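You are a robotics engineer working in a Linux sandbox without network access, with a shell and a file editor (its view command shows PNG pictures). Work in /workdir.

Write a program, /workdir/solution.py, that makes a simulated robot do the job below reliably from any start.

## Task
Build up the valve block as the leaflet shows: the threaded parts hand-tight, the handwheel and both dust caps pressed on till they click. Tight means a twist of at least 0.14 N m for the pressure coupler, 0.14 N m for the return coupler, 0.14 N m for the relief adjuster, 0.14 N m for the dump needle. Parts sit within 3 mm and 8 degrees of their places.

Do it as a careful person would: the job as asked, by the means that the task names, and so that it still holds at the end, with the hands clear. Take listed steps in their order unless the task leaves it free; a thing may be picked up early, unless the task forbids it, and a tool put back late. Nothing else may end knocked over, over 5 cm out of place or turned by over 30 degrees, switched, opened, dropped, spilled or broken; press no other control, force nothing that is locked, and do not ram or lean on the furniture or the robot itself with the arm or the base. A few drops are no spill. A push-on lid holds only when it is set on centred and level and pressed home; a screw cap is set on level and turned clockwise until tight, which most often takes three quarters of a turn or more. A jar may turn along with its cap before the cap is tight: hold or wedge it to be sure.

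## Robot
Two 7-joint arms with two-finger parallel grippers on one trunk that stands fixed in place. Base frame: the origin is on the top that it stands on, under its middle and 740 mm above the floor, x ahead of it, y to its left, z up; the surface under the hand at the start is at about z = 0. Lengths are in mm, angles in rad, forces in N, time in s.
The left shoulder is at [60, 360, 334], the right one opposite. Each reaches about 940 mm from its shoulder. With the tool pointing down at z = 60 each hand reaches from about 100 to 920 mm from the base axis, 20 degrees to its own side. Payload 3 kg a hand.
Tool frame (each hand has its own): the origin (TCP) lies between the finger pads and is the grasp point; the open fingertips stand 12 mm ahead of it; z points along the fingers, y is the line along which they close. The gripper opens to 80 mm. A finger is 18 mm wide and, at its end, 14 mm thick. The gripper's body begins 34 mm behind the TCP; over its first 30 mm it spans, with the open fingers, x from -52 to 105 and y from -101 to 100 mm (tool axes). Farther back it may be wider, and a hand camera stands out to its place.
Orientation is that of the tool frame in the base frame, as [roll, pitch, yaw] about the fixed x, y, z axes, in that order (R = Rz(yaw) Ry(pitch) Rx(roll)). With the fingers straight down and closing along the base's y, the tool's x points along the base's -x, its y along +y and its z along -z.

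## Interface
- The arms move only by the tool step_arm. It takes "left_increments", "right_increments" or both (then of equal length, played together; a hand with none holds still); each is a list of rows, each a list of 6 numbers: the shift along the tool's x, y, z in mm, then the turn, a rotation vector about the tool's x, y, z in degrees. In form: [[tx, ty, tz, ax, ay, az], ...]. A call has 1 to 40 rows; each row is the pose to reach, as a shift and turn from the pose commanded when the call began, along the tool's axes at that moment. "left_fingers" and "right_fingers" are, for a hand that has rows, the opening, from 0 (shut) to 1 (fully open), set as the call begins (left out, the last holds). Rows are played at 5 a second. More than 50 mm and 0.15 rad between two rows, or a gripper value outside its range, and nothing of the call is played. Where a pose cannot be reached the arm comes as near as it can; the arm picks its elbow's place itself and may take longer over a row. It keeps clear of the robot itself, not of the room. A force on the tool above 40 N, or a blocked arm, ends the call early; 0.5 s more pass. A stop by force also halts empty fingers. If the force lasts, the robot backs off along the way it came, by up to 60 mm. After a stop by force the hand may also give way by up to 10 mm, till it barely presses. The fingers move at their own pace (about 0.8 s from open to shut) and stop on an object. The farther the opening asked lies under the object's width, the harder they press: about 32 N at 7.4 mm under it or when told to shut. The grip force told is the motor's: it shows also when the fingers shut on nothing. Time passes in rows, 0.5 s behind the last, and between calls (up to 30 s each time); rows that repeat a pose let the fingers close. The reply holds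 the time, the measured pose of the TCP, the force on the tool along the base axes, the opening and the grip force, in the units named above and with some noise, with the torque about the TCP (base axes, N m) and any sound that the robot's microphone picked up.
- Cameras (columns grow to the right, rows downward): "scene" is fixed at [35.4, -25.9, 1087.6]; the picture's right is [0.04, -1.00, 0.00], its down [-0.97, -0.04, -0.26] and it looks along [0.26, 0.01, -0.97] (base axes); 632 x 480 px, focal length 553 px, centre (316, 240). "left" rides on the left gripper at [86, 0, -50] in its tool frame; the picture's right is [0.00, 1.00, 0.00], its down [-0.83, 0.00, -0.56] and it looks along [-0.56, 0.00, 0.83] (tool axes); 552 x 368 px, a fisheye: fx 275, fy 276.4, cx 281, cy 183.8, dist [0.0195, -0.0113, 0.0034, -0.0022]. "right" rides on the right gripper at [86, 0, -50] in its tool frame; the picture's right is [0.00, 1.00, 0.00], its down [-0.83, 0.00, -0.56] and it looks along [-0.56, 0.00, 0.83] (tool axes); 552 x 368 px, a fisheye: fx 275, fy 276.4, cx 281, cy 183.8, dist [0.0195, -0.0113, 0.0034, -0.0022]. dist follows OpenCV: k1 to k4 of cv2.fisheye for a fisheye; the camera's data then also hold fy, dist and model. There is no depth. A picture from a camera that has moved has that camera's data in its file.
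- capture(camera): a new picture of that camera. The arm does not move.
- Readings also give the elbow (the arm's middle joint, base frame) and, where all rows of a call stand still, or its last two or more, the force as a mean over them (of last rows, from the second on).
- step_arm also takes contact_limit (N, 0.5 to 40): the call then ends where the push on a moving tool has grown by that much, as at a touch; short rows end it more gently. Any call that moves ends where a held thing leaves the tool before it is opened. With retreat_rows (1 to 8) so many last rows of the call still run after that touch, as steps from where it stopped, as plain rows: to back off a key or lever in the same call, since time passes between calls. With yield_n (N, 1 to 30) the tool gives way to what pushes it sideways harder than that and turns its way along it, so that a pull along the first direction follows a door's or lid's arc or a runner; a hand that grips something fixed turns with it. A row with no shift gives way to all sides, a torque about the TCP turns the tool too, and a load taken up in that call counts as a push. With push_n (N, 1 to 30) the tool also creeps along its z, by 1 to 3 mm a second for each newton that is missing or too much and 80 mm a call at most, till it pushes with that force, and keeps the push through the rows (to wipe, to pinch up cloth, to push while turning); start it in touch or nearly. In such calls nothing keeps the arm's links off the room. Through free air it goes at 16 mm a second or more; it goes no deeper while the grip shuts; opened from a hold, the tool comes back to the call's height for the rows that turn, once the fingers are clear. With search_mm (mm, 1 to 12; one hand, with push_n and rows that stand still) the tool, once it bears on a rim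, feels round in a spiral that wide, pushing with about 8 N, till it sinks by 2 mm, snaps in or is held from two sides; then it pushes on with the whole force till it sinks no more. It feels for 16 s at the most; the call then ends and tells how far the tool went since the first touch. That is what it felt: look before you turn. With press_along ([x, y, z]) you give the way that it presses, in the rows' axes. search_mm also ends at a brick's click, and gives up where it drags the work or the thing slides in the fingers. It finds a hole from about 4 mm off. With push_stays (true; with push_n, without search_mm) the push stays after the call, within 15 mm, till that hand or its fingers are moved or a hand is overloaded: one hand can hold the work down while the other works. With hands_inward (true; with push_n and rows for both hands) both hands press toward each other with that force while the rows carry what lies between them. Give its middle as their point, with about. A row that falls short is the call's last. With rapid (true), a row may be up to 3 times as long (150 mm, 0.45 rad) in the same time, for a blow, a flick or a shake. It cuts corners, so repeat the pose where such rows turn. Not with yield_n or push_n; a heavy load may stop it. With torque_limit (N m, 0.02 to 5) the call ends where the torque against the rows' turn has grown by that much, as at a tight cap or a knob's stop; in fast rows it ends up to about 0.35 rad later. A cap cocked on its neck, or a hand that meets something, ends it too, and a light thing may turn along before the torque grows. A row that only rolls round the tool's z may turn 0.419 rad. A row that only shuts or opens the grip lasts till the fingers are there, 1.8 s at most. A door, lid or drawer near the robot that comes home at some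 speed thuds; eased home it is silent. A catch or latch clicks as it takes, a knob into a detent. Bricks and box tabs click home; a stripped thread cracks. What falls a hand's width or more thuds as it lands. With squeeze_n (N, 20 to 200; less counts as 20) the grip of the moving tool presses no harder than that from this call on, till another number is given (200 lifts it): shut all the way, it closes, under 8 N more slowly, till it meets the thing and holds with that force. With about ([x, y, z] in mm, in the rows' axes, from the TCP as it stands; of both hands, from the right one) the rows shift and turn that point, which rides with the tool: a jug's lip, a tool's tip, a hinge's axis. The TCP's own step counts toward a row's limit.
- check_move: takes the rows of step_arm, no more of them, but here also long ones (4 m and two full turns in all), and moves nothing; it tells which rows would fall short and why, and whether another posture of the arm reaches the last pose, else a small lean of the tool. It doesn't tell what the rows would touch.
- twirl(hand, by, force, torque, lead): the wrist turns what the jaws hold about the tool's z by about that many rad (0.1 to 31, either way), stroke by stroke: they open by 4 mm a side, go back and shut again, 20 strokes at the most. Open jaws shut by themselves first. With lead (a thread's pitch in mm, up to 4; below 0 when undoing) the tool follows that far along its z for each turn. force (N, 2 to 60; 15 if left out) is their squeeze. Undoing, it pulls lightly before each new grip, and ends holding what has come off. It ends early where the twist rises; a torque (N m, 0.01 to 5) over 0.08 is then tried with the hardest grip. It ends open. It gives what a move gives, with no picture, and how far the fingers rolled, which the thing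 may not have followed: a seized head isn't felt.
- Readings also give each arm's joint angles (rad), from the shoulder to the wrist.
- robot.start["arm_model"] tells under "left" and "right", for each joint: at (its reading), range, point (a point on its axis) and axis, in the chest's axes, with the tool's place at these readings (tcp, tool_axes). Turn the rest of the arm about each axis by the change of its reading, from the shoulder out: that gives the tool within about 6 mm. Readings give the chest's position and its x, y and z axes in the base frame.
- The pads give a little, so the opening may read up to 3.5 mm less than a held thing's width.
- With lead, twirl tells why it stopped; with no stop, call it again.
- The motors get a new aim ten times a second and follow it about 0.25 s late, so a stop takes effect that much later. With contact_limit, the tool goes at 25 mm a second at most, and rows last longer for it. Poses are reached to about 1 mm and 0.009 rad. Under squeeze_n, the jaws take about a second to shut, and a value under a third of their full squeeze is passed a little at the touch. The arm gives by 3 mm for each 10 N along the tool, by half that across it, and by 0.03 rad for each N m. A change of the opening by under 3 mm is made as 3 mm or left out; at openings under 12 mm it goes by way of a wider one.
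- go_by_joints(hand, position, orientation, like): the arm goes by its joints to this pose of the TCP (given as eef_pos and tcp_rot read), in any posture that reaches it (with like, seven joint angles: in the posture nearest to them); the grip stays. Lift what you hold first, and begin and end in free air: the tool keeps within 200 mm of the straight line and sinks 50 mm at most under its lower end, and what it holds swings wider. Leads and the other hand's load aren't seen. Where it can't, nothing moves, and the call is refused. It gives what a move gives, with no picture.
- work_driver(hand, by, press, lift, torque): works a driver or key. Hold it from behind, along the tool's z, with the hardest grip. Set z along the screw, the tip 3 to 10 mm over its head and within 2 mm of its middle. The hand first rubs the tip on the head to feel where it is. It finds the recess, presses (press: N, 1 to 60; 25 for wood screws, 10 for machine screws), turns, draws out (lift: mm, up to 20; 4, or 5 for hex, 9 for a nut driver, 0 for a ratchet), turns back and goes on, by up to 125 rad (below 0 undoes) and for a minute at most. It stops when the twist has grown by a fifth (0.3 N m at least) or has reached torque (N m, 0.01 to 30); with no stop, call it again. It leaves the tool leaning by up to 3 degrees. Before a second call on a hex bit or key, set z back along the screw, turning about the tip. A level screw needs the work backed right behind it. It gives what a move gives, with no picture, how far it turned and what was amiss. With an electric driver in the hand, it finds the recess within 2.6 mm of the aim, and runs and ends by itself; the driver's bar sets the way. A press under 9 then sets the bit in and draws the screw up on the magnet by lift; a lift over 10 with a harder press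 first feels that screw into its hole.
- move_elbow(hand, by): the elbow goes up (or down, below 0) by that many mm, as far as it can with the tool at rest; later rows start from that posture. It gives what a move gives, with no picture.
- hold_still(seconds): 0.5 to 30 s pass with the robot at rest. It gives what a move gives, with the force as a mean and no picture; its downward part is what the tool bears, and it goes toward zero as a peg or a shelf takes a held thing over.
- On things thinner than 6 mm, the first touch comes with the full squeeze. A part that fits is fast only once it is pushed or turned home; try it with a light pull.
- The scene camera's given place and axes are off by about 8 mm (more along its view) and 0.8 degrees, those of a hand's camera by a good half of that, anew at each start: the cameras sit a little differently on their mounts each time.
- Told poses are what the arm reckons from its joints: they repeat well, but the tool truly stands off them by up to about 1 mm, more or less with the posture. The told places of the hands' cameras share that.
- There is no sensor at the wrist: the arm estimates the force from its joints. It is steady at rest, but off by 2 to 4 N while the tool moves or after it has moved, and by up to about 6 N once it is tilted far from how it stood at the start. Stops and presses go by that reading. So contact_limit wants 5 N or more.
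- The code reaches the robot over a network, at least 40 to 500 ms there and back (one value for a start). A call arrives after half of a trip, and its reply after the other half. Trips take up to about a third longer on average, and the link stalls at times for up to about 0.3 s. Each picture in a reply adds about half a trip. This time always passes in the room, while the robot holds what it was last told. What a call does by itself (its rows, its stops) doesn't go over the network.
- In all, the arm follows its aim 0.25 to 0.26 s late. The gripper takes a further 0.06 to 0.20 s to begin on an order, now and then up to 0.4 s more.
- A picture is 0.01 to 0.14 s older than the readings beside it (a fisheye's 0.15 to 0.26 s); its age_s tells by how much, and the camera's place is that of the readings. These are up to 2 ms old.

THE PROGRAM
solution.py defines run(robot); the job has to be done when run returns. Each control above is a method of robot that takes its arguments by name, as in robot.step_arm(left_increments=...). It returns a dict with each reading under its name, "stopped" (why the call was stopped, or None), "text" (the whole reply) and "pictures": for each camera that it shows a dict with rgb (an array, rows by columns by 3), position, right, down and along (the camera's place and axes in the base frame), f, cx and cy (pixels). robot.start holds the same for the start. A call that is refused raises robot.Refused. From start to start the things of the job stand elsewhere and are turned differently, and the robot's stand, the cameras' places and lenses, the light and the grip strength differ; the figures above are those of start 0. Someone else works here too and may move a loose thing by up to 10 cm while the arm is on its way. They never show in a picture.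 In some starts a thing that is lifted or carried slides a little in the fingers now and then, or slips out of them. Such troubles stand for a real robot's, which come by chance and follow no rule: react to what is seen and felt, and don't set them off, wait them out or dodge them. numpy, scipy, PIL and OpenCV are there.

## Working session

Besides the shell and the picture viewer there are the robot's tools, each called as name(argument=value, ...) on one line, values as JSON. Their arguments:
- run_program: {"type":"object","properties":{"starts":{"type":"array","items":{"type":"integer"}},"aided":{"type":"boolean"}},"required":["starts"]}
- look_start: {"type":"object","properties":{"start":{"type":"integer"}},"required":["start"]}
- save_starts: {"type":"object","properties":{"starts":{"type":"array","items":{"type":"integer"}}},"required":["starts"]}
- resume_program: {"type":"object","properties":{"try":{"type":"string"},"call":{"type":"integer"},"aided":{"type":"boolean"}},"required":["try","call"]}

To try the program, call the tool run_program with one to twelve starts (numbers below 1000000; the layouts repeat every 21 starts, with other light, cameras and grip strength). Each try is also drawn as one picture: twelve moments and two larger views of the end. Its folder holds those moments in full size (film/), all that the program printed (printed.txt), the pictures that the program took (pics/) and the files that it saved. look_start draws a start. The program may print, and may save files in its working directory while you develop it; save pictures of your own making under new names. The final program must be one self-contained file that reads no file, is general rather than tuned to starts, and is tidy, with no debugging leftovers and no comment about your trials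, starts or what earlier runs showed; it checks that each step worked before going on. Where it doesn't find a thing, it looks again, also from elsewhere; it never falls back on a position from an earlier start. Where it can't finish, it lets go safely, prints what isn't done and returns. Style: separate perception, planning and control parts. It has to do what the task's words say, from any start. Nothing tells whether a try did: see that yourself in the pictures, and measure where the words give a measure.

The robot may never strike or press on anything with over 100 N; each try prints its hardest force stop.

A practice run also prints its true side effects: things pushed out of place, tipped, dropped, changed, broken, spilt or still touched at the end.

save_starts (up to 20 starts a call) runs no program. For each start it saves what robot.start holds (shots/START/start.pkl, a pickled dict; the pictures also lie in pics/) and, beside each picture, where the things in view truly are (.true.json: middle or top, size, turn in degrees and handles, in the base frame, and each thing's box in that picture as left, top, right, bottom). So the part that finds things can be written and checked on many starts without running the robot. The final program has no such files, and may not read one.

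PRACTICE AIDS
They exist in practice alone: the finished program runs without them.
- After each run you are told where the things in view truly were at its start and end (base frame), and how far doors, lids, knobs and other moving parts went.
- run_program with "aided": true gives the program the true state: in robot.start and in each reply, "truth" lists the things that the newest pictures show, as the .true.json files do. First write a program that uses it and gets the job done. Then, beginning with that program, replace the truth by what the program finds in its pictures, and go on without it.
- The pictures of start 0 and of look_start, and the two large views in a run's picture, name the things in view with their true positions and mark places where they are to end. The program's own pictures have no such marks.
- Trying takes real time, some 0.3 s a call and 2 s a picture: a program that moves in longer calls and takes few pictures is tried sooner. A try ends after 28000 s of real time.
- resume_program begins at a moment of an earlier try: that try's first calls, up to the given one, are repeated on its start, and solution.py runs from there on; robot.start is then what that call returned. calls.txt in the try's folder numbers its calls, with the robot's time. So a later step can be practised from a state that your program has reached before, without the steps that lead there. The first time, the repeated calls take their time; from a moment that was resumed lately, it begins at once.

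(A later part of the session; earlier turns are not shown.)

```bash
cd /workdir && cat src/00_head.py src/10_parts.py src/20_view.py
```

```text
"""Builds up the valve block as its leaflet shows.

Layout of this file: geometry and the catalogue of parts, perception, planning, control, the job.
Lengths are in mm, in the robot's base frame unless a name says otherwise; angles in degrees,
joint angles in rad.
"""
import warnings
from contextlib import contextmanager, suppress
from copy import deepcopy
from dataclasses import dataclass, field, replace
from functools import lru_cache
from itertools import compress, product

import cv2
import numpy as np
from scipy import ndimage
from scipy.optimize import least_squares
from scipy.sparse.csgraph import dijkstra
from scipy.spatial.transform import Rotation

HANDS = ("left", "right")
UP = np.array([0.0, 0.0, 1.0])
DOWN = np.diag([-1.0, 1.0, -1.0])            # fingers down, hand camera on the robot's side
RANDOM = np.random.default_rng(0)

warnings.filterwarnings("ignore", "Gimbal lock")                 # any of the equivalent angles will do


class Trouble(Exception):
    """A step did not work out; the message says which and how."""


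# ======================================================================================
# Geometry
# ======================================================================================

def turn(axis, degrees):
    """The rotation about x, y or z by this angle, or the rotations by these angles."""
    return Rotation.from_rotvec(np.multiply.outer(np.radians(degrees), np.eye(3)["xyz".index(axis)])).as_matrix()


def unit(v):
    v = np.asarray(v, float)
    return v / np.maximum(np.linalg.norm(v, axis=-1, keepdims=True), 1e-9)


def nearest_rotation(matrix):
    u, _, vt = np.linalg.svd(matrix)
    return u @ vt


def frame_along(axis):
    """A rotation whose third column is this axis, and whose second column is level."""
    side = np.cross(UP, axis)
    side = unit(side) if np.linalg.norm(side) > 1e-4 else np.array([0.0, 1.0, 0.0])
    return np.column_stack([np.cross(side, axis), side, axis])


def angle_between(a, b):
    return float(np.degrees(np.arccos(np.clip(unit(a) @ unit(b), -1, 1))))


@dataclass
class Pose:
    p: np.ndarray
    R: np.ndarray

    def __matmul__(self, other):
        return Pose(self.p + self.R @ other.p, self.R @ other.R)

    def apply(self, points):
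        return np.asarray(points, float) @ self.R.T + self.p

    def inverse(self):
        return Pose(-self.R.T @ self.p, self.R.T)

    def shifted(self, by):
        return Pose(self.p + by, self.R)

    @property
    def z(self):
        return self.R[:, 2]


def nudged(figures):
    """A motion, from three shifts and a rotation vector in degrees."""
    return Pose(np.array(figures[:3], float), cv2.Rodrigues(np.radians(np.array(figures[3:6], float)))[0])


def figures_of(motion):
    return np.r_[motion.p, Rotation.from_matrix(motion.R).as_rotvec(degrees=True)]


@dataclass
class Solid:
    """A box with rounded upright edges; with the largest rounding it is a cylinder."""
    pose: Pose
    half: tuple
    rounding: float = 0.0

    def grown(self, by):
        return Solid(self.pose, tuple(half + by for half in self.half), self.rounding + by)


def box(frame, low, high, rounding=0.0):
    low, high = np.array(low, float), np.array(high, float)
    return Solid(Pose(frame.apply((low + high) / 2), frame.R), tuple((high - low) / 2), rounding)


def cylinder(frame, radius, low, high):
    return box(frame, (-radius, -radius, low), (radius, radius, high), radius)


def level(x, y, z=0.0, yaw=0.0):
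    return Pose(np.array([x, y, z], float), turn("z", yaw))


def distance_to(solids, points):
    """Signed distance from each point to the nearest of the solids."""
    nearest = np.full(points.shape[:-1], np.inf)
    for solid in solids:
        local = np.abs((points - solid.pose.p) @ solid.pose.R) - solid.half
        x, y, z = local[..., 0] + solid.rounding, local[..., 1] + solid.rounding, local[..., 2]
        flat = np.hypot(np.maximum(x, 0), np.maximum(y, 0)) + np.minimum(np.maximum(x, y), 0) - solid.rounding
        gap = np.hypot(np.maximum(flat, 0), np.maximum(z, 0)) + np.minimum(np.maximum(flat, z), 0)
        nearest = np.minimum(nearest, gap)
    return nearest


def first_hit(solids, origin, rays):
    """How far each unit ray goes till it meets one of the solids, and which one it meets."""
    depth, which = np.full(rays.shape[:-1], np.inf), np.full(rays.shape[:-1], -1)
    for index, solid in enumerate(solids):
        start, way = (origin - solid.pose.p) @ solid.pose.R, rays @ solid.pose.R + 1e-12
        a, b = (-start - solid.half) / way, (-start + solid.half) / way
        enter, leave = np.minimum(a, b), np.maximum(a, b)
        enter = np.maximum(np.maximum(enter[..., 0], enter[..., 1]), enter[..., 2])
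        leave = np.minimum(np.minimum(leave[..., 0], leave[..., 1]), leave[..., 2])
        if solid.rounding == solid.half[0]:
            flat = way[..., 0] ** 2 + way[..., 1] ** 2
            middle = -(way[..., 0] * start[..., 0] + way[..., 1] * start[..., 1]) / flat
            outside = start[..., 0] ** 2 + start[..., 1] ** 2 - solid.rounding ** 2
            chord = np.sqrt(np.maximum(middle ** 2 - outside / flat, 0))
            enter, leave = np.maximum(enter, middle - chord), np.minimum(leave, middle + chord)
        met = (enter < leave) & (enter > 0) & (enter < depth)
        depth[met], which[met] = enter[met], index
    return depth, which


def in_sight(solids, eye, points, slack=1.5):
    """Which points have none of the solids between them and the eye."""
    towards = points - eye
    return first_hit(solids, eye, unit(towards))[0] > np.linalg.norm(towards, axis=-1) - slack


def grid(*axes):
    """All combinations of the values along each axis, one to a row."""
    return np.stack(np.meshgrid(*axes, indexing="ij"), -1).reshape(-1, len(axes)).astype(float)


# ======================================================================================
# The catalogue: parts, fixtures and the leaflet's steps
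# ======================================================================================

@dataclass(frozen=True, eq=False)
class Kind:
    """A sort of part: a stack of round bands from its foot up."""
    name: str
    finish: str
    bands: tuple                             # each as top and radius, and its finish if that differs
    grip: float                              # the height at which the fingers take it best
    spots: tuple = (None, None)              # radius and finish of a disc on its foot, and on its top
    hexagon: int = -1                        # the band that is six-sided; its radius is to the flats
    lean: float = 0.0                        # when it lies, its top end sinks by this angle
    reversible: bool = False                 # both its ends are alike
    hollow: bool = False                     # its ends differ in little more than the hollow in its foot

    @property
    def height(self):
        return self.bands[-1][0]

    @property
    def radius(self):
        return max(radius for _, _, radius in self.sections())

    @property
    def size(self):
        """How far it reaches from its centre."""
        return np.hypot(self.radius, self.height / 2)

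    @property
    def twirl_opening(self):
        return 2.32 * self.radius_at(self.grip - 8) + 10

    def sections(self):
        """Bottom, top and outermost radius of each band."""
        bottoms = [0] + [band[0] for band in self.bands]
        return [(bottom, top, radius / np.cos(np.pi / 6) if index == self.hexagon else radius)
                for index, (bottom, (top, radius, *_)) in enumerate(zip(bottoms, self.bands))]

    def radius_at(self, heights):
        tops, radii = np.array([band[:2] for band in self.bands]).T
        return radii[np.minimum(np.searchsorted(tops, heights), len(tops) - 1)]

    def depth(self, axis):
        """How far it reaches down from its centre when its axis points this way."""
        ends = np.array([section[:2] for section in self.sections()]) - self.height / 2
        return (np.array([[band[1]] for band in self.bands]) * np.hypot(*axis[:2]) - ends * axis[2]).max()

    def resting(self, floor_point, yaw, tilt):
        """Its pose when it rests with its middle over this point, tilted so far towards this yaw."""
        R = turn("z", yaw) @ turn("y", tilt)
        return Pose(floor_point + self.depth(R[:, 2]) * UP - R[:, 2] * self.height / 2, R)


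CHECK_POPPET = Kind("check poppet", "steel", ((2, 5), (12, 7), (42, 3.5)), 36, lean=7)
RELIEF_POPPET = Kind("relief poppet", "brass", ((2, 6), (12, 8.5), (42, 4.5)), 36, lean=8)
CHECK_SPRING = Kind("check spring", "coil", ((32, 6.8),), 26, spots=((4.3, "coil"),) * 2, reversible=True)
RELIEF_SPRING = Kind("relief spring", "red", ((32, 8.3),), 26, spots=((5.3, "red"),) * 2, reversible=True)
PRESSURE_COUPLER = Kind("pressure coupler", "brass", ((9, 10), (24, 13.5), (32, 12), (56, 15), (66, 12, "steel")), 46,
                        spots=((7.5, "black"), (8.5, "black")), hexagon=1)
RETURN_COUPLER = Kind("return coupler", "steel", ((9, 10), (24, 13.5), (37, 12), (56, 9)), 39,
                      spots=((7.5, "black"), (4.8, "black")), hexagon=1, lean=7)
ADJUSTER = Kind("relief adjuster", "black", ((9, 11.5), (38, 16)), 34, spots=((9, "black"), (7.5, "red")))
NEEDLE = Kind("dump needle", "steel", ((7, 2.5), (17, 9), (32, 12), (44, 8), (56, 5)), 35, hexagon=2)
WHEEL = Kind("dump handwheel", "yellow", ((17, 20),), 15, spots=((5.3, "yellow"), (6.8, "black")))
RED_CAP = Kind("pressure dust cap", "red", ((18, 15.2),), 15, spots=((12.3, "red"), None), hollow=True)
BLUE_CAP = Kind("return dust cap", "blue", ((19, 12.5), (23, 13.3)), 17, spots=((9.5, "blue"), None), hollow=True)

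PORTS = {"P": (28, 36, 10.4), "T": (28, -36, 10.4), "RELIEF": (-28, 36, 12), "DUMP": (-28, -36, 9.6)}


@dataclass(frozen=True)
class Step:
    """A part to be fitted: its foot is brought down to `entry`, and ends at the height `home`."""
    kind: Kind
    port: str
    fastening: str
    entry: float
    home: float

    def __str__(self):
        return f"{self.kind.name} at {self.port}"


STEPS = (
    Step(CHECK_POPPET, "P", "none", 38, 30), Step(CHECK_POPPET, "T", "none", 38, 30),
    Step(RELIEF_POPPET, "RELIEF", "none", 38, 30),
    Step(CHECK_SPRING, "P", "none", 48, 42), Step(CHECK_SPRING, "T", "none", 48, 42),
    Step(RELIEF_SPRING, "RELIEF", "none", 48, 42),
    Step(PRESSURE_COUPLER, "P", "screw", 56, 50.5), Step(RETURN_COUPLER, "T", "screw", 56, 50.5),
    Step(ADJUSTER, "RELIEF", "screw", 56, 51), Step(NEEDLE, "DUMP", "screw", 47, 42),
    Step(WHEEL, "DUMP", "press", 88, 86),
    Step(RED_CAP, "P", "press", 112, 108.5), Step(BLUE_CAP, "T", "press", 91.5, 88.5),
)
KINDS = tuple(dict.fromkeys(step.kind for step in STEPS))
TIGHT = 0.25                                 # N m; safely over the 0.14 that the leaflet asks for
THREAD_PITCH = 1.5
PRESS_FORCE = 30
SEAT_TOLERANCE = 3.0
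ATTEMPTS, SEARCHES = 12, 4
PROBES = [np.zeros(3)] + [radius * turn("z", yaw + 25 * radius)[:, 0] for radius in (1.1, 2.2) for yaw in range(0, 720, 144)]


@dataclass(frozen=True, eq=False)
class Fixture:
    """A box that stands on the bench, with holes (x, y, radius) in its top."""
    name: str
    size: tuple                              # half its length, half its width, its height
    corner: float
    aside: float                             # how far to the left of the block its place is
    holes: tuple


BLOCK = Fixture("valve block", (57.5, 72.5, 60), 6, 0, tuple(PORTS.values()))
POPPET_BOARD = Fixture("poppet board", (55, 85, 20), 10, 235,
                       tuple((x, y, r) for x in (28, -28) for y, r in ((55, 7.7), (0, 7.7), (-55, 9.2))))
COUPLER_BOARD = Fixture("coupler board", (62, 75, 24), 10, -235,
                        ((32, 38, 10.7), (32, -38, 10.7), (-32, 38, 12.2), (-32, -38, 9.7)))
FIXTURES = (BLOCK, POPPET_BOARD, COUPLER_BOARD)
LEAFLET_WIDTH, LEAFLET_HEIGHT, LEAFLET_LEAN = 420, 297, 27
WORK_AREA = ((-290, -600, 0), (330, 600, 0))  # corners, from the block, of what the hands can serve of the bench
LOOSE_HEIGHT = 78                            # no loose part stands taller than this


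@dataclass(eq=False)
class Item:
    """A part as it was seen: the pose of its foot, with z along the part."""
    kind: Kind
    pose: Pose
    support: float = 0.0                     # how much of the pictures it accounts for
    match: float = 0.0                       # that as a share of what it would at best

    @property
    def centre(self):
        return self.pose.apply((0, 0, self.kind.height / 2))

    @property
    def top(self):
        return self.centre[2] + self.kind.depth(-self.pose.z)

    @property
    def bottom(self):
        return self.centre[2] - self.kind.depth(self.pose.z)

    @property
    def tilt(self):
        return angle_between(self.pose.z, UP)

    @property
    def stands(self):
        """On its foot or on its head."""
        return abs(self.tilt - 90) > 82

    def reversed(self):
        return Item(self.kind, self.pose @ Pose(self.kind.height * UP, turn("y", 180)), self.support, self.match)

    def solids(self):
        return [cylinder(self.pose, radius, bottom, top) for bottom, top, radius in self.kind.sections()]

    def hull(self):
        return cylinder(self.pose, self.kind.radius, 0, self.kind.height)


def lacking(items):
    """The kinds of which the job takes more than there are among these parts."""
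    return [kind for kind in KINDS if sum(item.kind is kind for item in items) < sum(step.kind is kind for step in STEPS)]


@dataclass
class Bench:
    """What is known of the things on the bench."""
    block: Pose = None
    leaflet: Pose = None                     # the middle of its lower edge, x pointing behind it
    loose: list = field(default_factory=list)
    fitted: list = field(default_factory=list)

    def unfitted(self):
        return lacking(self.fitted)

    def missing(self):
        return lacking(self.fitted + self.loose)

    def place(self, fixture):
        return self.block @ level(0, fixture.aside)

    def seat(self, step, height):
        return self.block @ level(*PORTS[step.port][:2], height)

    def stack(self, step):
        """The parts that are at a step's port."""
        return [item for item in self.fitted if np.linalg.norm((item.pose.p - self.seat(step, 0).p)[:2]) < 10]

    def mouth(self, step):
        """The height of the topmost thing at a step's port."""
        return max([BLOCK.size[2]] + [item.top for item in self.stack(step)])

    def bodies(self):
        """The block, the boards and the block's base plate."""
        solids = [box(self.place(f), (-f.size[0], -f.size[1], 0), f.size, f.corner) for f in FIXTURES]
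        return solids + [box(self.block, (-72.5, -112.5, 0), (72.5, 112.5, 10))]

    def hardware(self):
        """The clamps and bolts that hold the block."""
        block = self.block
        return ([box(block, (-12.5, -95, 10), (12.5, 95, 27))]
                + [cylinder(block @ level(0, y), 6, 10, 33) for y in (-83.5, 83.5)]
                + [cylinder(block @ level(x, y), 7, 10, 16) for x, y in grid((-63.5, 63.5), (-103.5, 103.5))])

    def stand(self, margin=0.0):
        """The leaflet and its stand."""
        face, side = Pose(self.leaflet.p, self.leaflet.R @ turn("y", LEAFLET_LEAN)), LEAFLET_WIDTH / 2 + margin
        return [box(face, (-margin, -side, -20), (60, side, LEAFLET_HEIGHT + margin)),
                box(self.leaflet, (60, -side, 0), (195 + margin, side, 120))]

    def furniture(self):
        """The sign on its post at the bench's far corner, and the things on the next bench."""
        return [box(self.block, (410, -900, 0), (900, -190, 720)), box(self.block, (-400, -2000, 0), (500, -950, 320))]

    def mat(self):
        return box(self.block, (-370, -670, -200), (440, 655, 200))

    def holes(self):
        return [cylinder(self.place(f) @ level(x, y), radius + 2, f.size[2] - 1, f.size[2] + 1)
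                for f in FIXTURES for x, y, radius in f.holes]

    def prints(self):
        """Where there are coloured marks that are no parts: on the leaflet and on the block's sides."""
        return self.stand(8) + [box(self.block, (-60, -75, 12), (60, 75, 59))]

    def fixed(self):
        return self.bodies() + self.hardware() + (self.stand() if self.leaflet else [])

    def parts(self):
        return [solid for item in self.loose + self.fitted for solid in item.solids()]

    def obstacles(self, without=()):
        if self.leaflet is None:
            return [box(level(0, 0), (-500, -1500, 0), (1500, 1500, LEAFLET_HEIGHT)),
                    box(level(0, 0), (650, -1500, 0), (1500, 100, 720))]
        return (self.bodies() + self.hardware() + self.stand(4) + self.furniture()
                + [item.hull() for item in self.loose if item not in without]
                + [solid for item in self.fitted if item not in without for solid in item.solids()
                   if solid.pose.p[2] + solid.half[2] > BLOCK.size[2]])

    def has_room_for(self, item):
        """Whether a part could be where it seems to be, clear of the other things and resting on something."""
        axis = item.pose.apply(np.outer(np.linspace(2, item.kind.height - 2, 7), UP))
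        solids = self.bodies() + self.hardware()[:1] + self.stand() + self.parts()
        return distance_to(solids, axis).min() > 0 and self.floor_under(item) > item.bottom - 2

    def props(self, item):
        """Whether there is something that a part touches and could lean on."""
        rims = np.vstack([ring(radius, z) for bottom, top, radius in item.kind.sections() for z in np.linspace(bottom, top, 4)])
        rims = item.pose.apply(rims[:, :3])
        return distance_to(self.fixed() + self.parts(), rims[rims[:, 2] > rims[:, 2].min() + 5]).min() < 2.5

    def floor_under(self, item):
        """The height of the highest face under a part that it may rest on."""
        ends = item.pose.apply(np.outer((0, 0.5, 1), UP) * item.kind.height)
        floors = self.floor((ends[:, None] + grid((-5, 0, 5), (-5, 0, 5), (0,))).reshape(-1, 3))
        return floors[floors < item.bottom + 4].max(initial=0)

    def floor(self, points):
        """The height of what a part would stand on at these places."""
        above = np.c_[points[:, :2], np.full(len(points), 100.0)]
        return 100 - np.minimum(first_hit(self.bodies(), above, np.tile(-UP, (len(points), 1)))[0], 100)


# ======================================================================================
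# Perception: pictures, and fitting outlines to their edges
# ======================================================================================

FINGER_CORNERS = (grid((-9, 9), (0, 14), (-8, 11)),
                  np.r_[grid((-10, 10), (3, 16), (-5,)), grid((-11, 11), (12, 31), (-25, -40))])


def sample(image, pixels):
    """The image's values at these places, which may lie between pixels; zero outside."""
    flat = np.ascontiguousarray(pixels, np.float32).reshape(1, -1, 2)
    pieces = [cv2.remap(image, flat[:, i:i + 30000], None, cv2.INTER_LINEAR)[0] for i in range(0, flat.shape[1], 30000)]
    return np.concatenate(pieces or [image[0, :0]]).reshape(pixels.shape[:-1] + image.shape[2:]).astype(np.float32)


class View:
    """A picture of a hand's fisheye camera, with the pose of that camera."""

    def __init__(self, hand, picture, tool, mount, opening):
        self.hand, self.tool, self.camera = hand, tool, tool @ mount
        self.focal, self.centre = np.float32([picture["f"], picture["fy"]]), np.float32([picture["cx"], picture["cy"]])
        self.fisheye = np.float32(picture["dist"])
        self.fine = cv2.GaussianBlur(np.asarray(picture["rgb"], np.uint16) * 256, (0, 0), 0.7)
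        self.grain = max(float(np.median(np.linalg.norm(np.diff(self.rgb[::4], axis=1), axis=-1))), 0.8)
        self.open = self._open_part(opening)

    @property
    def rgb(self):
        return self.fine.astype(np.float32) / 256

    def colours(self, pixels):
        return sample(self.fine, pixels) / 256

    def _stretch(self, angle):
        """How much farther from the picture's middle the lens puts a ray than its angle alone would."""
        square, (k1, k2, k3, k4) = np.minimum(angle * angle, 1.7), self.fisheye
        return 1 + square * (k1 + square * (k2 + square * (k3 + square * k4)))

    def lens(self, points):
        """Pixels of points that are given in the camera's own frame."""
        x, y, z = points[..., 0], points[..., 1], points[..., 2]
        aside = np.sqrt(x * x + y * y + 1e-9)
        angle = np.arctan2(aside, z)
        scale, pixels = angle * self._stretch(angle) / aside, np.empty(x.shape + (2,), x.dtype)
        pixels[..., 0] = x * scale * self.focal[0] + self.centre[0]
        pixels[..., 1] = y * scale * self.focal[1] + self.centre[1]
        return pixels

    def project(self, points):
        return self.lens(np.float32(points @ self.camera.R) - np.float32(self.camera.p @ self.camera.R))

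    def rays(self, pixels):
        flat = (pixels - self.centre) / self.focal
        angle = bent = np.maximum(np.linalg.norm(flat, axis=-1, keepdims=True), 1e-9)
        for _ in range(3):
            angle = bent / self._stretch(angle)
        return np.concatenate([flat * np.sin(angle) / bent, np.cos(angle)], -1) @ self.camera.R.T

    def _open_part(self, opening):
        """Marks the pixels that lie within the lens's circle and show nothing of the hand."""
        rows, columns = np.indices(self.fine.shape[:2])
        mask = (np.hypot(columns - self.centre[0], rows - self.centre[1]) < 1.02 * self.focal[0]).astype(np.uint8)
        mask[-30:] = 0
        for side, corners in product((1, -1), FINGER_CORNERS):
            pixels = self.project(self.tool.apply((corners + (0, opening / 2, 0)) * (1, side, 1)))
            cv2.fillConvexPoly(mask, cv2.convexHull(np.int32(pixels + 0.5)), 0)
        return cv2.erode(mask, np.ones((5, 5)), borderValue=0)

    def sees(self, points, solids=()):
        """Which points lie in the open part of the picture with none of the solids before them."""
        return in_sight(solids, self.camera.p, points) & (sample(self.open, self.project(points)) > 0.5)

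    def edges_near(self, pixels, normals, reach):
        """For each pixel the offset along its normal to the best edge, and a weight for it."""
        offsets = np.arange(-reach - 2, reach + 2.01, 0.5)
        line_of = pixels[:, None] + offsets[:, None] * normals[:, None]
        before, after = (self.colours(line_of + side * normals[:, None, ::-1] * (1, -1)) for side in (-1, 1))
        profile, offsets = before + after, offsets[2:-2]
        across, along = (profile[:, 2:] - profile[:, :-2]) / 2, (after - before)[:, 1:-1] / 2
        strength = np.maximum(np.linalg.norm(across, axis=-1) - np.linalg.norm(along, axis=-1), 0) / self.grain
        before, here, after = strength[:, :-2], strength[:, 1:-1], strength[:, 2:]
        merit = np.sqrt(here) * ((here >= before) & (here > after)) * np.exp(-0.5 * (offsets / reach) ** 2)
        best = (np.arange(len(pixels)), merit.argmax(1))
        shift = 0.25 * (after - before)[best] / np.maximum((2 * here - before - after)[best], 1e-6)
        return offsets[best[1]] + np.clip(shift, -0.25, 0.25), np.clip((merit[best] ** 2 - 1.2) / 4, 0, 1)


def ring(radius, z, x=0.0, y=0.0, step=2.5):
    """An outline is an array of points, each with its tangent. This one is a level circle."""
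    angles = np.linspace(0, 2 * np.pi, max(8, int(2 * np.pi * radius / step)), endpoint=False)
    c, s, zero = np.cos(angles), np.sin(angles), np.zeros_like(angles)
    return np.c_[x + radius * c, y + radius * s, zero + z, -s, c, zero]


def line(start, end, step=5.0):
    way = np.subtract(end, start)
    count = max(1, round(np.linalg.norm(way) / step))
    return np.c_[start + way * (np.arange(count)[:, None] + 0.5) / count, np.tile(unit(way), (count, 1))]


def rectangle(half_x, half_y, z, corner):
    """The straight sides of a level rectangle whose corners are cut."""
    return np.vstack([line((s * half_x, corner - half_y, z), (s * half_x, half_y - corner, z)) for s in (1, -1)]
                     + [line((corner - half_x, s * half_y, z), (half_x - corner, s * half_y, z)) for s in (1, -1)])


def trace(view, pose, outline):
    """Pixels and normals of an outline that stands at this pose in the camera's frame."""
    pixels = view.lens(pose.apply(outline[:, :3]))
    along = unit(view.lens(pose.apply(outline[:, :3] + 0.2 * outline[:, 3:])) - pixels)
    return pixels, along[:, ::-1] * (1, -1)


def align(views, outlines, place, guess, leeway, reaches):
    """Fit figures so that outlines fall on the edges of their views, one outline for each view.

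    place(figures) gives the outlines' poses in their cameras' frames, outlines(poses) what can be seen
    of them there. Returns the figures, and for each view the share of its outline that found an edge.
    """
    figures, leeway = np.array(guess, float), np.asarray(leeway, float)
    for reach in reaches:
        poses, pulls = place(figures), []
        for view, pose, outline in zip(views, poses, outlines(poses)):
            pixels, normals = trace(view, pose, outline)
            offsets, weights = view.edges_near(pixels, normals, reach)
            pulls.append((outline[:, :3], normals, pixels + normals * offsets[:, None], weights))

        def misses(trial):
            return np.concatenate([((view.lens(pose.apply(points)) - targets) * normals).sum(1)
                                   for view, pose, (points, normals, targets, _) in zip(views, place(trial), pulls)])

        miss, weights = misses(figures), np.concatenate([pull[3] for pull in pulls])
        slope = np.array([(misses(figures + 0.05 * step) - miss) / 0.05 for step in np.eye(len(figures))]).T
        change = np.zeros(len(figures))
        for _ in range(4):
            trust = weights / (1 + ((miss + slope @ change) / (0.35 * reach)) ** 2)
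            change = -np.linalg.solve(slope.T * trust @ slope + np.diag(leeway ** -2.0),
                                      slope.T * trust @ miss + (figures - guess) * leeway ** -2.0)
        figures = figures + change
    found = np.split(weights * (np.abs(miss + slope @ change) < 1), np.cumsum([len(pull[3]) for pull in pulls])[:-1])
    return figures, np.array([share.mean() if len(share) else 0.0 for share in found])
```

```bash
cd /workdir && cat src/30_match.py src/25_scene.py
```

```text
# ======================================================================================
# Perception: the parts
# ======================================================================================

MATERIALS = {                                # typical tints, their spread, how often it looks like its background
    "steel": ((-0.05, -0.01, 0.2), (0.08, 0.05, 0.45), 0.25),
    "dull steel": ((-0.3, -0.04, -0.2), (0.3, 0.06, 0.4), 0.6),
    "coil": ((-0.06, 0.0, -0.05), (0.08, 0.05, 0.5), 0.3),
    "black": ((-0.04, 0.0, -0.5), (0.1, 0.05, 0.6), 0.05),
    "brass": ((0.13, -0.55, 0.05), (0.14, 0.17, 0.45), 0.05),
    "dull brass": ((-0.2, -0.53, -0.45), (0.3, 0.14, 0.35), 0.1),
    "red": ((1.0, -0.07, -0.2), (0.25, 0.07, 0.45), 0.05),
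    "blue": ((-0.47, 0.52, 0.1), (0.2, 0.1, 0.35), 0.05),
    "yellow": ((0.16, -1.2, 0.3), (0.09, 0.28, 0.3), 0.05)}
LAYERS = tuple(MATERIALS) + ("upright edges", "slanting edges", "plain")
GREYS, METALS = 4, (LAYERS.index("steel"), LAYERS.index("brass"))     # a metal is dull where it mirrors the bench
CLEAR_MATCH, FAINT_MATCH, LEAST_SUPPORT = 0.22, 0.13, 100
COIL_GAP = 4.0                               # the background shows between a spring's turns
EDGE_WORTH = 2.5                             # a length of edge counts as much as a strip of surface this wide


def tints(rgb):
    """Log ratios of red and of blue to green, and the log brightness."""
    red, green, blue = np.moveaxis(np.log(rgb + 14), -1, 0)
    return np.stack([red - green, blue - green, (red + green + blue) / 3], -1)


def likelihood(deviation, spread):
    """The log density of deviations from a typical tint, with tails longer than a bell's."""
    spread = np.array(spread, np.float32)
    return -4 * np.log1p(np.square(deviation) @ spread ** -2 / 5) - np.log(spread).sum()


@lru_cache(maxsize=2000)
def sketch(kind, polar, distance):
    """What shows of a part, in its own frame, from a place at this angle to its axis, over its x.

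    Returns points on its surface with their normals, materials and areas, and its edges with their lengths.
    """
    solids = [cylinder(level(0, 0), band[1] * (1.05 if index == kind.hexagon else 1), section[0], section[1])
              for index, (band, section) in enumerate(zip(kind.bands, kind.sections()))]
    side, middle = turn("y", polar), kind.height / 2 * UP
    eye, step = middle + distance * side[:, 2], np.sqrt(kind.radius * (kind.height + kind.radius) / 110)
    span = step * np.arange(0.5 - 44 // step, 44 // step)
    rays = unit(middle + grid(span, span, (0,)) @ side.T - eye)
    depth, band = first_hit(solids, eye, rays)
    points, band = (eye + rays * np.minimum(depth, 1e4)[:, None])[band >= 0], band[band >= 0]
    radius = np.hypot(points[:, 0], points[:, 1])
    flat = radius < np.array([solid.rounding for solid in solids])[band] - 0.01
    normals = np.where(flat[:, None], UP * np.sign(eye[2] - points[:, 2:]), unit(points * (1, 1, 0)))
    materials = np.array([LAYERS.index((*entry, kind.finish)[2]) for entry in kind.bands])[band]
    edges = []
    for end, spot in zip((0, kind.height), kind.spots):
        if spot:
            materials[flat & (radius < spot[0]) & (np.abs(points[:, 2] - end) < 0.1)] = LAYERS.index(spot[1])
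            edges.append(ring(spot[0], end, step=step))
    for solid in solids:
        low, high = solid.pose.p[2] + np.array([-1, 1]) * solid.half[2]
        edges += [ring(solid.rounding, z, step=step) for z in (low, high)]
        if eye[0] > solid.rounding * 1.5:
            x = solid.rounding ** 2 / eye[0]
            y = np.sqrt(solid.rounding ** 2 - x * x)
            edges += [line((x, side, low), (x, side, high), step) for side in (-y, y)]
    edges = np.vstack(edges)
    edges = edges[in_sight([solid.grown(-0.15) for solid in solids], eye, edges[:, :3], 0)]
    lengths = step * np.linalg.norm(np.cross(edges[:, 3:], unit(eye - edges[:, :3])), axis=1)
    return np.c_[points, normals], materials, step ** 2, edges, lengths


class Clues:
    """What each pixel of a view says for or against each material, and where it shows edges.

    All that is known to be there is background; what stands before it and differs from it is a clue.
    Wary clues, for finding parts that might be anywhere, leave out where the background is not plain.
    """

    def __init__(self, view, bench, robot, wary=True):
        self.view, self.wary, self.solids, self.unclaimed = view, wary, bench.fixed() + robot, view.open.copy()
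        tint = tints(view.rgb)
        faces, busy, printed = self._faces(bench, robot)
        busy, printed = busy & wary, printed & wary
        mat = tint[(faces == 0) & (view.open > 0)]
        tint[..., 2] -= np.median(mat[:, 2] if len(mat) > 500 else tint[..., 2])
        layers = [likelihood(tint - np.float32(typical), spread) for typical, spread, _ in MATERIALS.values()]
        vivid = np.max(layers[GREYS:], 0) > np.max(layers[:GREYS], 0) + 2
        plain = likelihood(tint - self._background(tint, faces, vivid), (0.06, 0.03, 0.12))
        plain = np.maximum(plain, np.max(layers, 0) - 3)
        for index, (_, _, alike) in enumerate(MATERIALS.values()):
            odds = np.log(alike + (1 - alike) * np.exp(np.minimum(layers[index] - plain, 5))) / 3
            layers[index] = np.where(busy if index < GREYS else printed, np.minimum(odds, 0), odds)
        coil, gap = LAYERS.index("coil"), int(np.clip(COIL_GAP * view.focal[0] / view.camera.p[2], 2, 7)) | 1
        layers[coil] = cv2.morphologyEx(layers[coil], cv2.MORPH_CLOSE, cv2.getStructuringElement(cv2.MORPH_ELLIPSE, (gap, gap)))
        layers += [edges * ~busy for edges in self._edges(tint)] + [~busy]
        self.layers = np.vstack([np.uint8(128.5 + 127 * np.clip(layer * view.open, -1, 1)) for layer in layers])

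    def _faces(self, bench, robot):
        """Numbers the known face that each pixel shows; marks where none is plain, and where there is print."""
        height, width = self.view.open.shape
        rays = self.view.rays(grid(np.arange(0.5, height, 2), np.arange(0.5, width, 2))[:, ::-1])
        eye, bodies = self.view.camera.p, bench.bodies()
        depth, which = first_hit(bodies + [s.grown(1.5) for s in self.solids[len(bodies):]], eye, rays)
        floor = -eye[2] / np.minimum(rays[:, 2], -1e-3)
        which[depth > floor] = -1
        points = eye + rays * np.minimum(depth, floor)[:, None]
        beyond = distance_to([bench.mat()], points) > 0
        faces = np.where((which >= len(bodies)) | beyond, 99, 0)
        for index, body in enumerate(bodies):
            outward = np.abs(body.pose.inverse().apply(points[which == index])) - body.half
            faces[which == index] = 1 + 3 * index + outward.argmax(1)
        faces[distance_to(bench.holes(), points) < 0] = 99
        printed = beyond | (distance_to(bench.prints(), points) < 0)
        faces, printed = (cv2.resize(np.uint8(mask).reshape(height // 2, -1), (width, height), interpolation=0)
                          for mask in (faces, printed))
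        highest, lowest = cv2.dilate(faces, np.ones((7, 7))), cv2.erode(faces, np.ones((7, 7)))
        return faces, (highest != lowest) | (highest == 99), printed > 0

    def _background(self, tint, faces, vivid):
        usual = np.zeros((100, 3), np.float32)
        for face in np.unique(faces):
            usual[face] = np.median(tint[faces == face], 0)
        rest = (tint - usual[faces])[::4, ::4]
        unknown = (vivid | (faces == 99) | (self.view.open == 0))[::4, ::4]
        rest[unknown] = RANDOM.choice((-1, 1), (unknown.sum(), 1)) * 0.3
        window = int(np.clip(2000 / self.view.camera.p[2], 5, 14)) * 2 + 1
        rest = cv2.medianBlur(np.uint8(np.clip(128.5 + 128 * rest, 0, 255)), window)
        return usual[faces] + cv2.resize(np.float32(rest), faces.shape[::-1]) / 128 - 1

    @staticmethod
    def _edges(tint):
        """The edges' strength, from 0 to 1 as against those near by, times the cosine and sine of twice their angle."""
        tint = cv2.GaussianBlur(tint * np.float32((1, 1, 1.3)), (0, 0), 0.6)
        gx, gy = (cv2.Scharr(tint, -1, *order) for order in ((1, 0), (0, 1)))
        upright, slanting = (gx * gx - gy * gy).sum(-1), 2 * (gx * gy).sum(-1)
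        strength = np.sqrt(np.hypot(upright, slanting)) + 1e-6
        rival = np.maximum(cv2.dilate(strength, np.ones((5, 5))), cv2.dilate(strength, np.ones((11, 11))) / 2)
        scale = strength * np.hypot(rival, 4 * np.median(strength))
        return upright / scale, slanting / scale

    def read(self, pixels, layers):
        """The clues, from -1 to 1, in these layers at these pixels."""
        height = len(self.unclaimed)
        rows = np.minimum(np.maximum(pixels[..., 1], 0), height - 1) + np.float32(layers * height)
        columns = np.ascontiguousarray(np.broadcast_to(pixels[..., 0], rows.shape))
        if not rows.size:
            return rows
        return (cv2.remap(self.layers, columns, rows, cv2.INTER_LINEAR, borderValue=128).reshape(rows.shape) - np.float32(128)) / 127

    def shows(self, points, size=0.0):
        """Which of these points, that lie within so far of the first, could give a clue."""
        solids = in_line(self.solids, self.view.camera.p, points[0], size) if size else self.solids[:4]
        shown = sample(self.unclaimed, self.view.project(points)) > 0.5
        shown[shown] = in_sight(solids, self.view.camera.p, points[shown])
        return shown

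    def claim(self, item):
        """Takes the pixels of a part out of the search for others."""
        for bottom, top, radius in item.kind.sections():
            rims = item.pose.apply(np.r_[ring(radius + 1.5, bottom - 1), ring(radius + 1.5, top + 1)][:, :3])
            if self.view.sees(rims, in_line(self.solids, self.view.camera.p, item.centre, item.kind.size)).any():
                cv2.fillConvexPoly(self.unclaimed, cv2.convexHull(np.int32(self.view.project(rims) + 0.5)), 0)
        self.layers.reshape(len(LAYERS), *self.unclaimed.shape)[:, self.unclaimed == 0] = 128

    def probes(self, item):
        """The points of a part that could give a clue, from its centre, with the layer to read and the weight of each."""
        camera, centre = self.view.camera, item.centre
        eye = (camera.p - centre) @ item.pose.R
        distance = np.linalg.norm(eye)
        surface, layers, area, edges, lengths = sketch(item.kind, 3 * round(angle_between(eye, UP) / 3),
                                                       round(1.25 ** round(np.log(distance) / np.log(1.25))))
        pose = item.pose @ level(0, 0, 0, np.degrees(np.arctan2(eye[1], eye[0])))
        points, normals = pose.apply(surface[:, :3]), surface[:, 3:] @ pose.R.T
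        rays = unit(points - camera.p)
        layers = layers + (np.isin(layers, METALS) & (rays[:, 2] < 2 * (rays * normals).sum(1) * normals[:, 2]))
        x, y = trace(self.view, camera.inverse() @ pose, edges)[1].T
        points = np.vstack([points] + [pose.apply(edges[:, :3])] * 2)
        layers = np.r_[layers, np.repeat([len(MATERIALS), len(MATERIALS) + 1], len(edges))]
        weights = np.r_[np.full(len(surface), area), EDGE_WORTH * np.r_[lengths * (x * x - y * y), lengths * 2 * x * y]]
        worth = np.r_[np.full(len(surface), area), EDGE_WORTH / 2 * np.r_[lengths, lengths]]
        shown, nearness = self.shows(np.r_[[centre], points], item.kind.size)[1:], min(1.0, 200 / distance)
        worth *= np.maximum(self.read(self.view.project(points), LAYERS.index("plain")), np.where((GREYS <= layers) & (layers < len(MATERIALS)), 1, 0.2))
        return points[shown] - centre, layers[shown], weights[shown] * nearness, worth[shown].sum() * nearness


def in_line(solids, eye, point, size):
    """Those of the solids that may hide something within so far of a point from the eye."""
    centres = np.array([solid.pose.p for solid in solids]) - eye
    aside = np.linalg.norm(np.cross(centres, unit(point - eye)), axis=1)
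    near = aside < size + np.linalg.norm([solid.half for solid in solids], axis=1)
    return [solid for solid, is_near in zip(solids, near) if is_near]


def fit_part(clues, item, freedoms, schedule):
    """Move a part to where the clues speak most for it.

    A freedom is a shift and a turn about its centre; the schedule holds the sizes of the steps along
    them, and how many are tried to each side.
    """
    for size, count in schedule:
        steps = size * grid(*[range(-count, count + 1)] * len(freedoms)) @ np.array(freedoms, float)
        turns = Rotation.from_rotvec(steps[:, 3:], degrees=True).as_matrix()
        support, most, centre = np.zeros(len(steps)), 100.0, item.centre
        for clue in clues:
            points, layers, weights, worth = clue.probes(item)
            camera = clue.view.camera
            local = np.float32(camera.R.T @ turns) @ np.float32(points.T)
            local += np.float32((centre + steps[:, :3] - camera.p) @ camera.R)[..., None]
            support += clue.read(clue.view.lens(local.transpose(0, 2, 1)), layers) @ np.float32(weights)
            most += worth
        best = np.argmax(support - 1e-3 * np.abs(steps).sum(1))
        pose = Pose(centre + steps[best, :3], turns[best]) @ item.pose.shifted(-centre)
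        item = Item(item.kind, pose, support[best], support[best] / most)
    return item


SLIDE = ((1, 0, 0, 0, 0, 0), (0, 1, 0, 0, 0, 0))
LIFT = ((0, 0, 1, 0, 0, 0),)
SPIN = ((0, 0, 0, 0, 0, 3),)


def agreement(clues, bench, points):
    """For each material, and each of these points, how far the views agree that it shows over that point."""
    floor, result = bench.floor(points), 0
    for height in (8, 18, 30):
        places = points * (1, 1, 0) + np.outer(floor + height, UP)
        total, count = np.zeros((len(MATERIALS), len(points))), np.ones(len(points))
        for clue in clues:
            near = np.flatnonzero(np.linalg.norm(places - clue.view.camera.p, axis=1) < 480)
            near = near[clue.shows(places[near])]
            total[:, near] += np.sqrt(np.maximum(clue.read(clue.view.project(places[near]), np.arange(len(MATERIALS))[:, None]), 0))
            count[near] += 1
        result = np.maximum(result, total / count)
    return result


def lacks_hollow(clues, item):
    """Whether the views that face a hollow part's foot show it no darker within its rim than on it."""
    radius, shades = item.kind.spots[0][0], []
    inner, outer = (item.pose.apply(ring(1, 0, step=0.2)[:, :3] * (radius + off)) for off in (-1.7, 1.3))
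    for view in (clue.view for clue in clues if angle_between(item.pose.p - clue.view.camera.p, item.pose.z) < 70):
        dark, light = (view.colours(view.project(points)).sum(1) + 30 for points in (inner, outer))
        shades.append(np.median(dark / light))
    return min(shades, default=0) > 0.87


def identify(clues, bench, point, kinds):
    """The best fit of one of these kinds to what is seen near a point, however it rests there, or None."""
    spots = point + grid((0, -12, 12), (0, -12, 12), (bench.floor(point[None])[0] + 20,))
    clues = sorted(clues, key=lambda clue: np.linalg.norm(clue.view.camera.p - point) / (clue.shows(spots, 20).mean() + 0.01))[:4]
    floors, missing, fits = np.unique(bench.floor(spots).round()), bench.missing(), {}

    def attempt(kind, yaws, tilts, credit):
        """Fits a kind in these attitudes. The credit tells how far its support counts against that of others."""
        rough = [fit_part(clues[:3], Item(kind, kind.resting(point + floor * UP, yaw, tilt)), SLIDE, ((4, 4),))
                 for yaw, tilt, floor in product(yaws, tilts, floors)]
        for item in sorted(rough, key=lambda item: -item.support)[:3]:
            leaning = not item.stands and abs(item.tilt - 90) > 12
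            item = fit_leaning(clues, item) if leaning else refit(clues, item, ((2, 2), (0.8, 1), (0.4, 1)))
            if bench.has_room_for(item) and (not leaning or bench.props(item)):
                doubts = (kind not in missing) + (kind.hollow and lacks_hollow(clues, item))
                fits[item] = item.support * credit * 0.75 ** doubts

    def match():
        return max(fits, key=fits.get).match if fits else 0

    for kind in kinds:
        attempt(kind, [0], [0], 1)
        if kind.radius_at(kind.height) > 8 and not kind.reversible:
            attempt(kind, [0], [180], 0.95)
    if match() < 0.8:
        for kind in kinds:
            attempt(kind, range(0, 360 - 180 * kind.reversible, 30), [90 + kind.lean], 1)
    if match() < 0.55 and distance_to(bench.fixed() + bench.parts(), spots - 12 * UP).min() < 20:
        for kind in set(kinds) & set(missing):
            attempt(kind, range(0, 360, 30), [55, 125][:2 - kind.reversible], 0.85)
    return max(fits, key=fits.get, default=None)


def claim(clues, item):
    for clue in clues:
        clue.claim(item)


def refit(clues, item, schedule=((1.5, 2), (0.6, 1), (0.3, 1))):
    """A part that rests on something, fitted anew near its known pose."""
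    return fit_part(clues, item, SLIDE + SPIN * (not item.stands), schedule)


def fit_leaning(clues, item):
    """A part that may be at any height and angle, fitted near a rough pose."""
    tips = np.c_[np.zeros((2, 3)), 3 * frame_along(item.pose.z).T[:2]]
    return fit_part(clues, item, np.r_[SLIDE, LIFT, tips], [(size, 1) for size in (3, 3, 2, 1.2, 0.6)])


def review(clues, bench):
    """Claims the clues of all known parts, and forgets the loose ones that are plainly gone."""
    for item in bench.fitted:
        claim(clues, item)
    for item in sorted(bench.loose, key=lambda item: -item.kind.size):
        fit = refit(clues, item)
        if fit.match < 0 and -fit.support > item.kind.radius * item.kind.height / 8:
            bench.loose.remove(item)
        else:
            claim(clues, item)


def discover(clues, bench, low, high):
    """Adds to the loose parts those between these corners that account for clues which nothing has claimed."""
    xs, ys = np.arange(low[0], high[0], 4), np.arange(low[1], high[1], 4)
    points, around = grid(xs, ys, (0,)), grid(*[range(-16, 17, 4)] * 2, (0,))
    heat = ndimage.gaussian_filter(agreement(clues, bench, points).max(0).reshape(len(xs), len(ys)), 0.8)
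    peaks = np.flatnonzero((heat == ndimage.maximum_filter(heat, 7)) & (heat > 0.12))
    doubtful = []
    for point in points[peaks[np.argsort(-heat.flat[peaks])]]:
        if not bench.missing():
            break
        local = ndimage.gaussian_filter(agreement(clues, bench, point + around).reshape(-1, 9, 9), (0, 0.8, 0.8))
        strengths = dict(zip(MATERIALS, local.max((1, 2))))
        kinds = [kind for kind in bench.unfitted() if strengths[kind.finish] > 0.4 * local.max()]
        if kinds and local[:, 3:6, 3:6].max() > 0.12:
            item = identify(clues, bench, point, kinds)
            if item is None or item.support < LEAST_SUPPORT:
                continue
            if item.match > CLEAR_MATCH:
                bench.loose.append(item)
                claim(clues, item)
            elif item.match > FAINT_MATCH:
                doubtful.append(item)
    for item in sorted(doubtful, key=lambda item: -item.match):
        if item.kind in bench.missing() and refit(clues, item).match > FAINT_MATCH:
            bench.loose.append(item)
            claim(clues, item)


# ======================================================================================
# Perception: the block, the boards, the leaflet and the cameras' own seats
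# ======================================================================================

def fixture_outline(fixture):
    half_x, half_y, height = fixture.size
    return np.vstack([rectangle(half_x, half_y, height, fixture.corner)]
                     + [ring(radius, height, x, y) for x, y, radius in fixture.holes])


def fixture_matches(views, fixture, yaw, xs, ys):
    """For each place of a grid, how well a bright top with the fixture's dark holes is seen there."""
    cell = xs[1] - xs[0]
    span = [cell * np.arange(-((half + 12) // cell), (half + 12) // cell + 1) for half in fixture.size[:2]]
    points = (grid(*span, (0,)) @ turn("z", yaw)).reshape(len(span[0]), len(span[1]), 3)
    body = box(level(0, 0), -np.array(fixture.size), fixture.size, fixture.corner)
    holes = [cylinder(level(x, y), radius, -50, 50) for x, y, radius in fixture.holes]
    pattern = np.clip(0.5 - np.maximum(distance_to([body], points), -distance_to(holes, points)) / 4, 0, 1)
    xs, ys = (np.arange(along[0] + more[0], along[-1] + more[-1] + 1, cell) for along, more in zip((xs, ys), span))
    plane, matches = grid(xs, ys, fixture.size[2:]).reshape(len(xs), len(ys), 3), []
    for view in views:
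        pixels = view.project(plane)
        match = cv2.matchTemplate(view.colours(pixels)[..., 0], pattern.astype(np.float32), cv2.TM_CCOEFF_NORMED)
        shown = cv2.matchTemplate(sample(view.open, pixels), np.ones(pattern.shape, np.float32), cv2.TM_CCORR)
        matches.append(ndimage.maximum_filter(match * (shown > 0.8 * pattern.size), 5) + 0.2 * match)
    return np.sort(matches, 0)[-2:].transpose(1, 2, 0) @ (0.3, 0.7)


def find_block(views, cell=3):
    """Where the block stands with a board to each side of it, or None."""
    xs, ys = np.arange(120, 480, cell), np.arange(-420, 420, cell)
    best, best_match = None, 0.5
    for yaw in (0, -5, 5):
        shifts = [turn("z", yaw) @ (0, fixture.aside, 0) for fixture in FIXTURES]
        match = np.mean([fixture_matches(views, fixture, yaw, xs + shift[0], ys + shift[1])
                         for fixture, shift in zip(FIXTURES, shifts)], 0)
        if match.max() > best_match:
            best, best_match = level(*grid(xs, ys)[match.argmax()], 0, yaw), match.max()
    return best


def seen_outline(view, bench, fixtures=FIXTURES):
    """The fixtures' edges, in the block's frame, that a view shows."""
    outline = np.vstack([fixture_outline(fixture) + (0, fixture.aside, 0, 0, 0, 0) for fixture in fixtures])
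    return outline[view.sees(bench.block.apply(outline[:, :3]) + UP, bench.fixed() + bench.parts())]


def calibrate(views, bench, mounts):
    """Correct the block's place and the cameras' mounts, so that the fixtures' edges fit all views.

    Returns the typical share of the edges that were found.
    """
    outlines = [seen_outline(view, bench) for view in views]

    def unpack(figures):
        return (bench.block @ level(*figures[:2], 0, figures[2]),
                {hand: mounts[hand] @ nudged(part) for hand, part in zip(HANDS, figures[3:].reshape(2, 6))})

    def place(figures):
        block, trial = unpack(figures)
        return [(view.tool @ trial[view.hand]).inverse() @ block for view in views]

    leeway = [8, 8, 3] + [5, 5, 6, 0.6, 0.6, 0.6] * 2
    figures, shares = align(views, lambda poses: outlines, place, np.zeros(15), leeway, (14, 10, 7, 5, 3, 2, 1.5, 1.5))
    bench.block, corrected = unpack(figures)
    mounts.update(corrected)
    for view in views:
        view.camera = view.tool @ mounts[view.hand]
    return float(np.median(shares))


def block_drift(view, bench):
    """How far from its known place this view shows the block: the arm's own error in this posture."""
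    outline = seen_outline(view, bench, [BLOCK])
    return align([view], lambda poses: [outline], lambda drift: [view.camera.inverse() @ bench.block.shifted(drift)],
                 np.zeros(3), (0.3, 0.3, 0.2), (4, 2, 1.5))[0]


def leaflet_outline(inset):
    """The edges of the leaflet's face, drawn in by so much."""
    side, top = LEAFLET_WIDTH / 2 - inset, LEAFLET_HEIGHT - inset
    corners = np.array([(0, -side, inset), (0, side, inset), (0, side, top), (0, -side, top)]) @ turn("y", LEAFLET_LEAN).T
    return np.vstack([line(a, b, 20) for a, b in zip(corners, np.roll(corners, -1, 0))])


def find_leaflet(views, block):
    """Where the leaflet's white face stands out from what lies round it, or None."""
    inner, outer = leaflet_outline(14)[:, :3], leaflet_outline(-16)[:, :3]
    outer[outer[:, 2] < 0] = outer[outer[:, 2] < 0] * (0, 1, 0) + (-18, 0, 0)
    places = grid(range(80, 330, 12), range(-330, 331, 15), (0,)) + block.p
    best, best_contrast = None, 0.25
    whites = [np.percentile(view.rgb[::4, ::4, 0], 95) for view in views]
    for yaw in range(-35, 36, 5):
        means = []
        for points in (inner, outer):
            total, count = np.zeros(len(places)), np.full(len(places), 10.0)
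            for view, white in zip(views, whites):
                pixels = view.project(places[:, None] + points @ turn("z", yaw).T)
                seen, brightness = sample(view.open, pixels), np.minimum(view.colours(pixels)[..., 0] / white, 1)
                total, count = total + (seen * brightness).sum(1), count + seen.sum(1)
            means.append((total + 5) / count)
        contrast = means[0] - means[1]
        if contrast.max() > best_contrast:
            best, best_contrast = level(*places[contrast.argmax()], yaw), contrast.max()
    return best and fit_leaflet(views, best, (9, 6, 4, 3))


def fit_leaflet(views, guess, reaches):
    outline = leaflet_outline(0)

    def place(figures):
        return [view.camera.inverse() @ guess @ level(*figures[:2], 0, figures[2]) for view in views]

    seen = [outline[view.sees(guess.apply(outline[:, :3]))] for view in views]
    x, y, yaw = align(views, lambda poses: seen, place, np.zeros(3), (12, 12, 4), reaches)[0]
    return guess @ level(x, y, 0, yaw)
```

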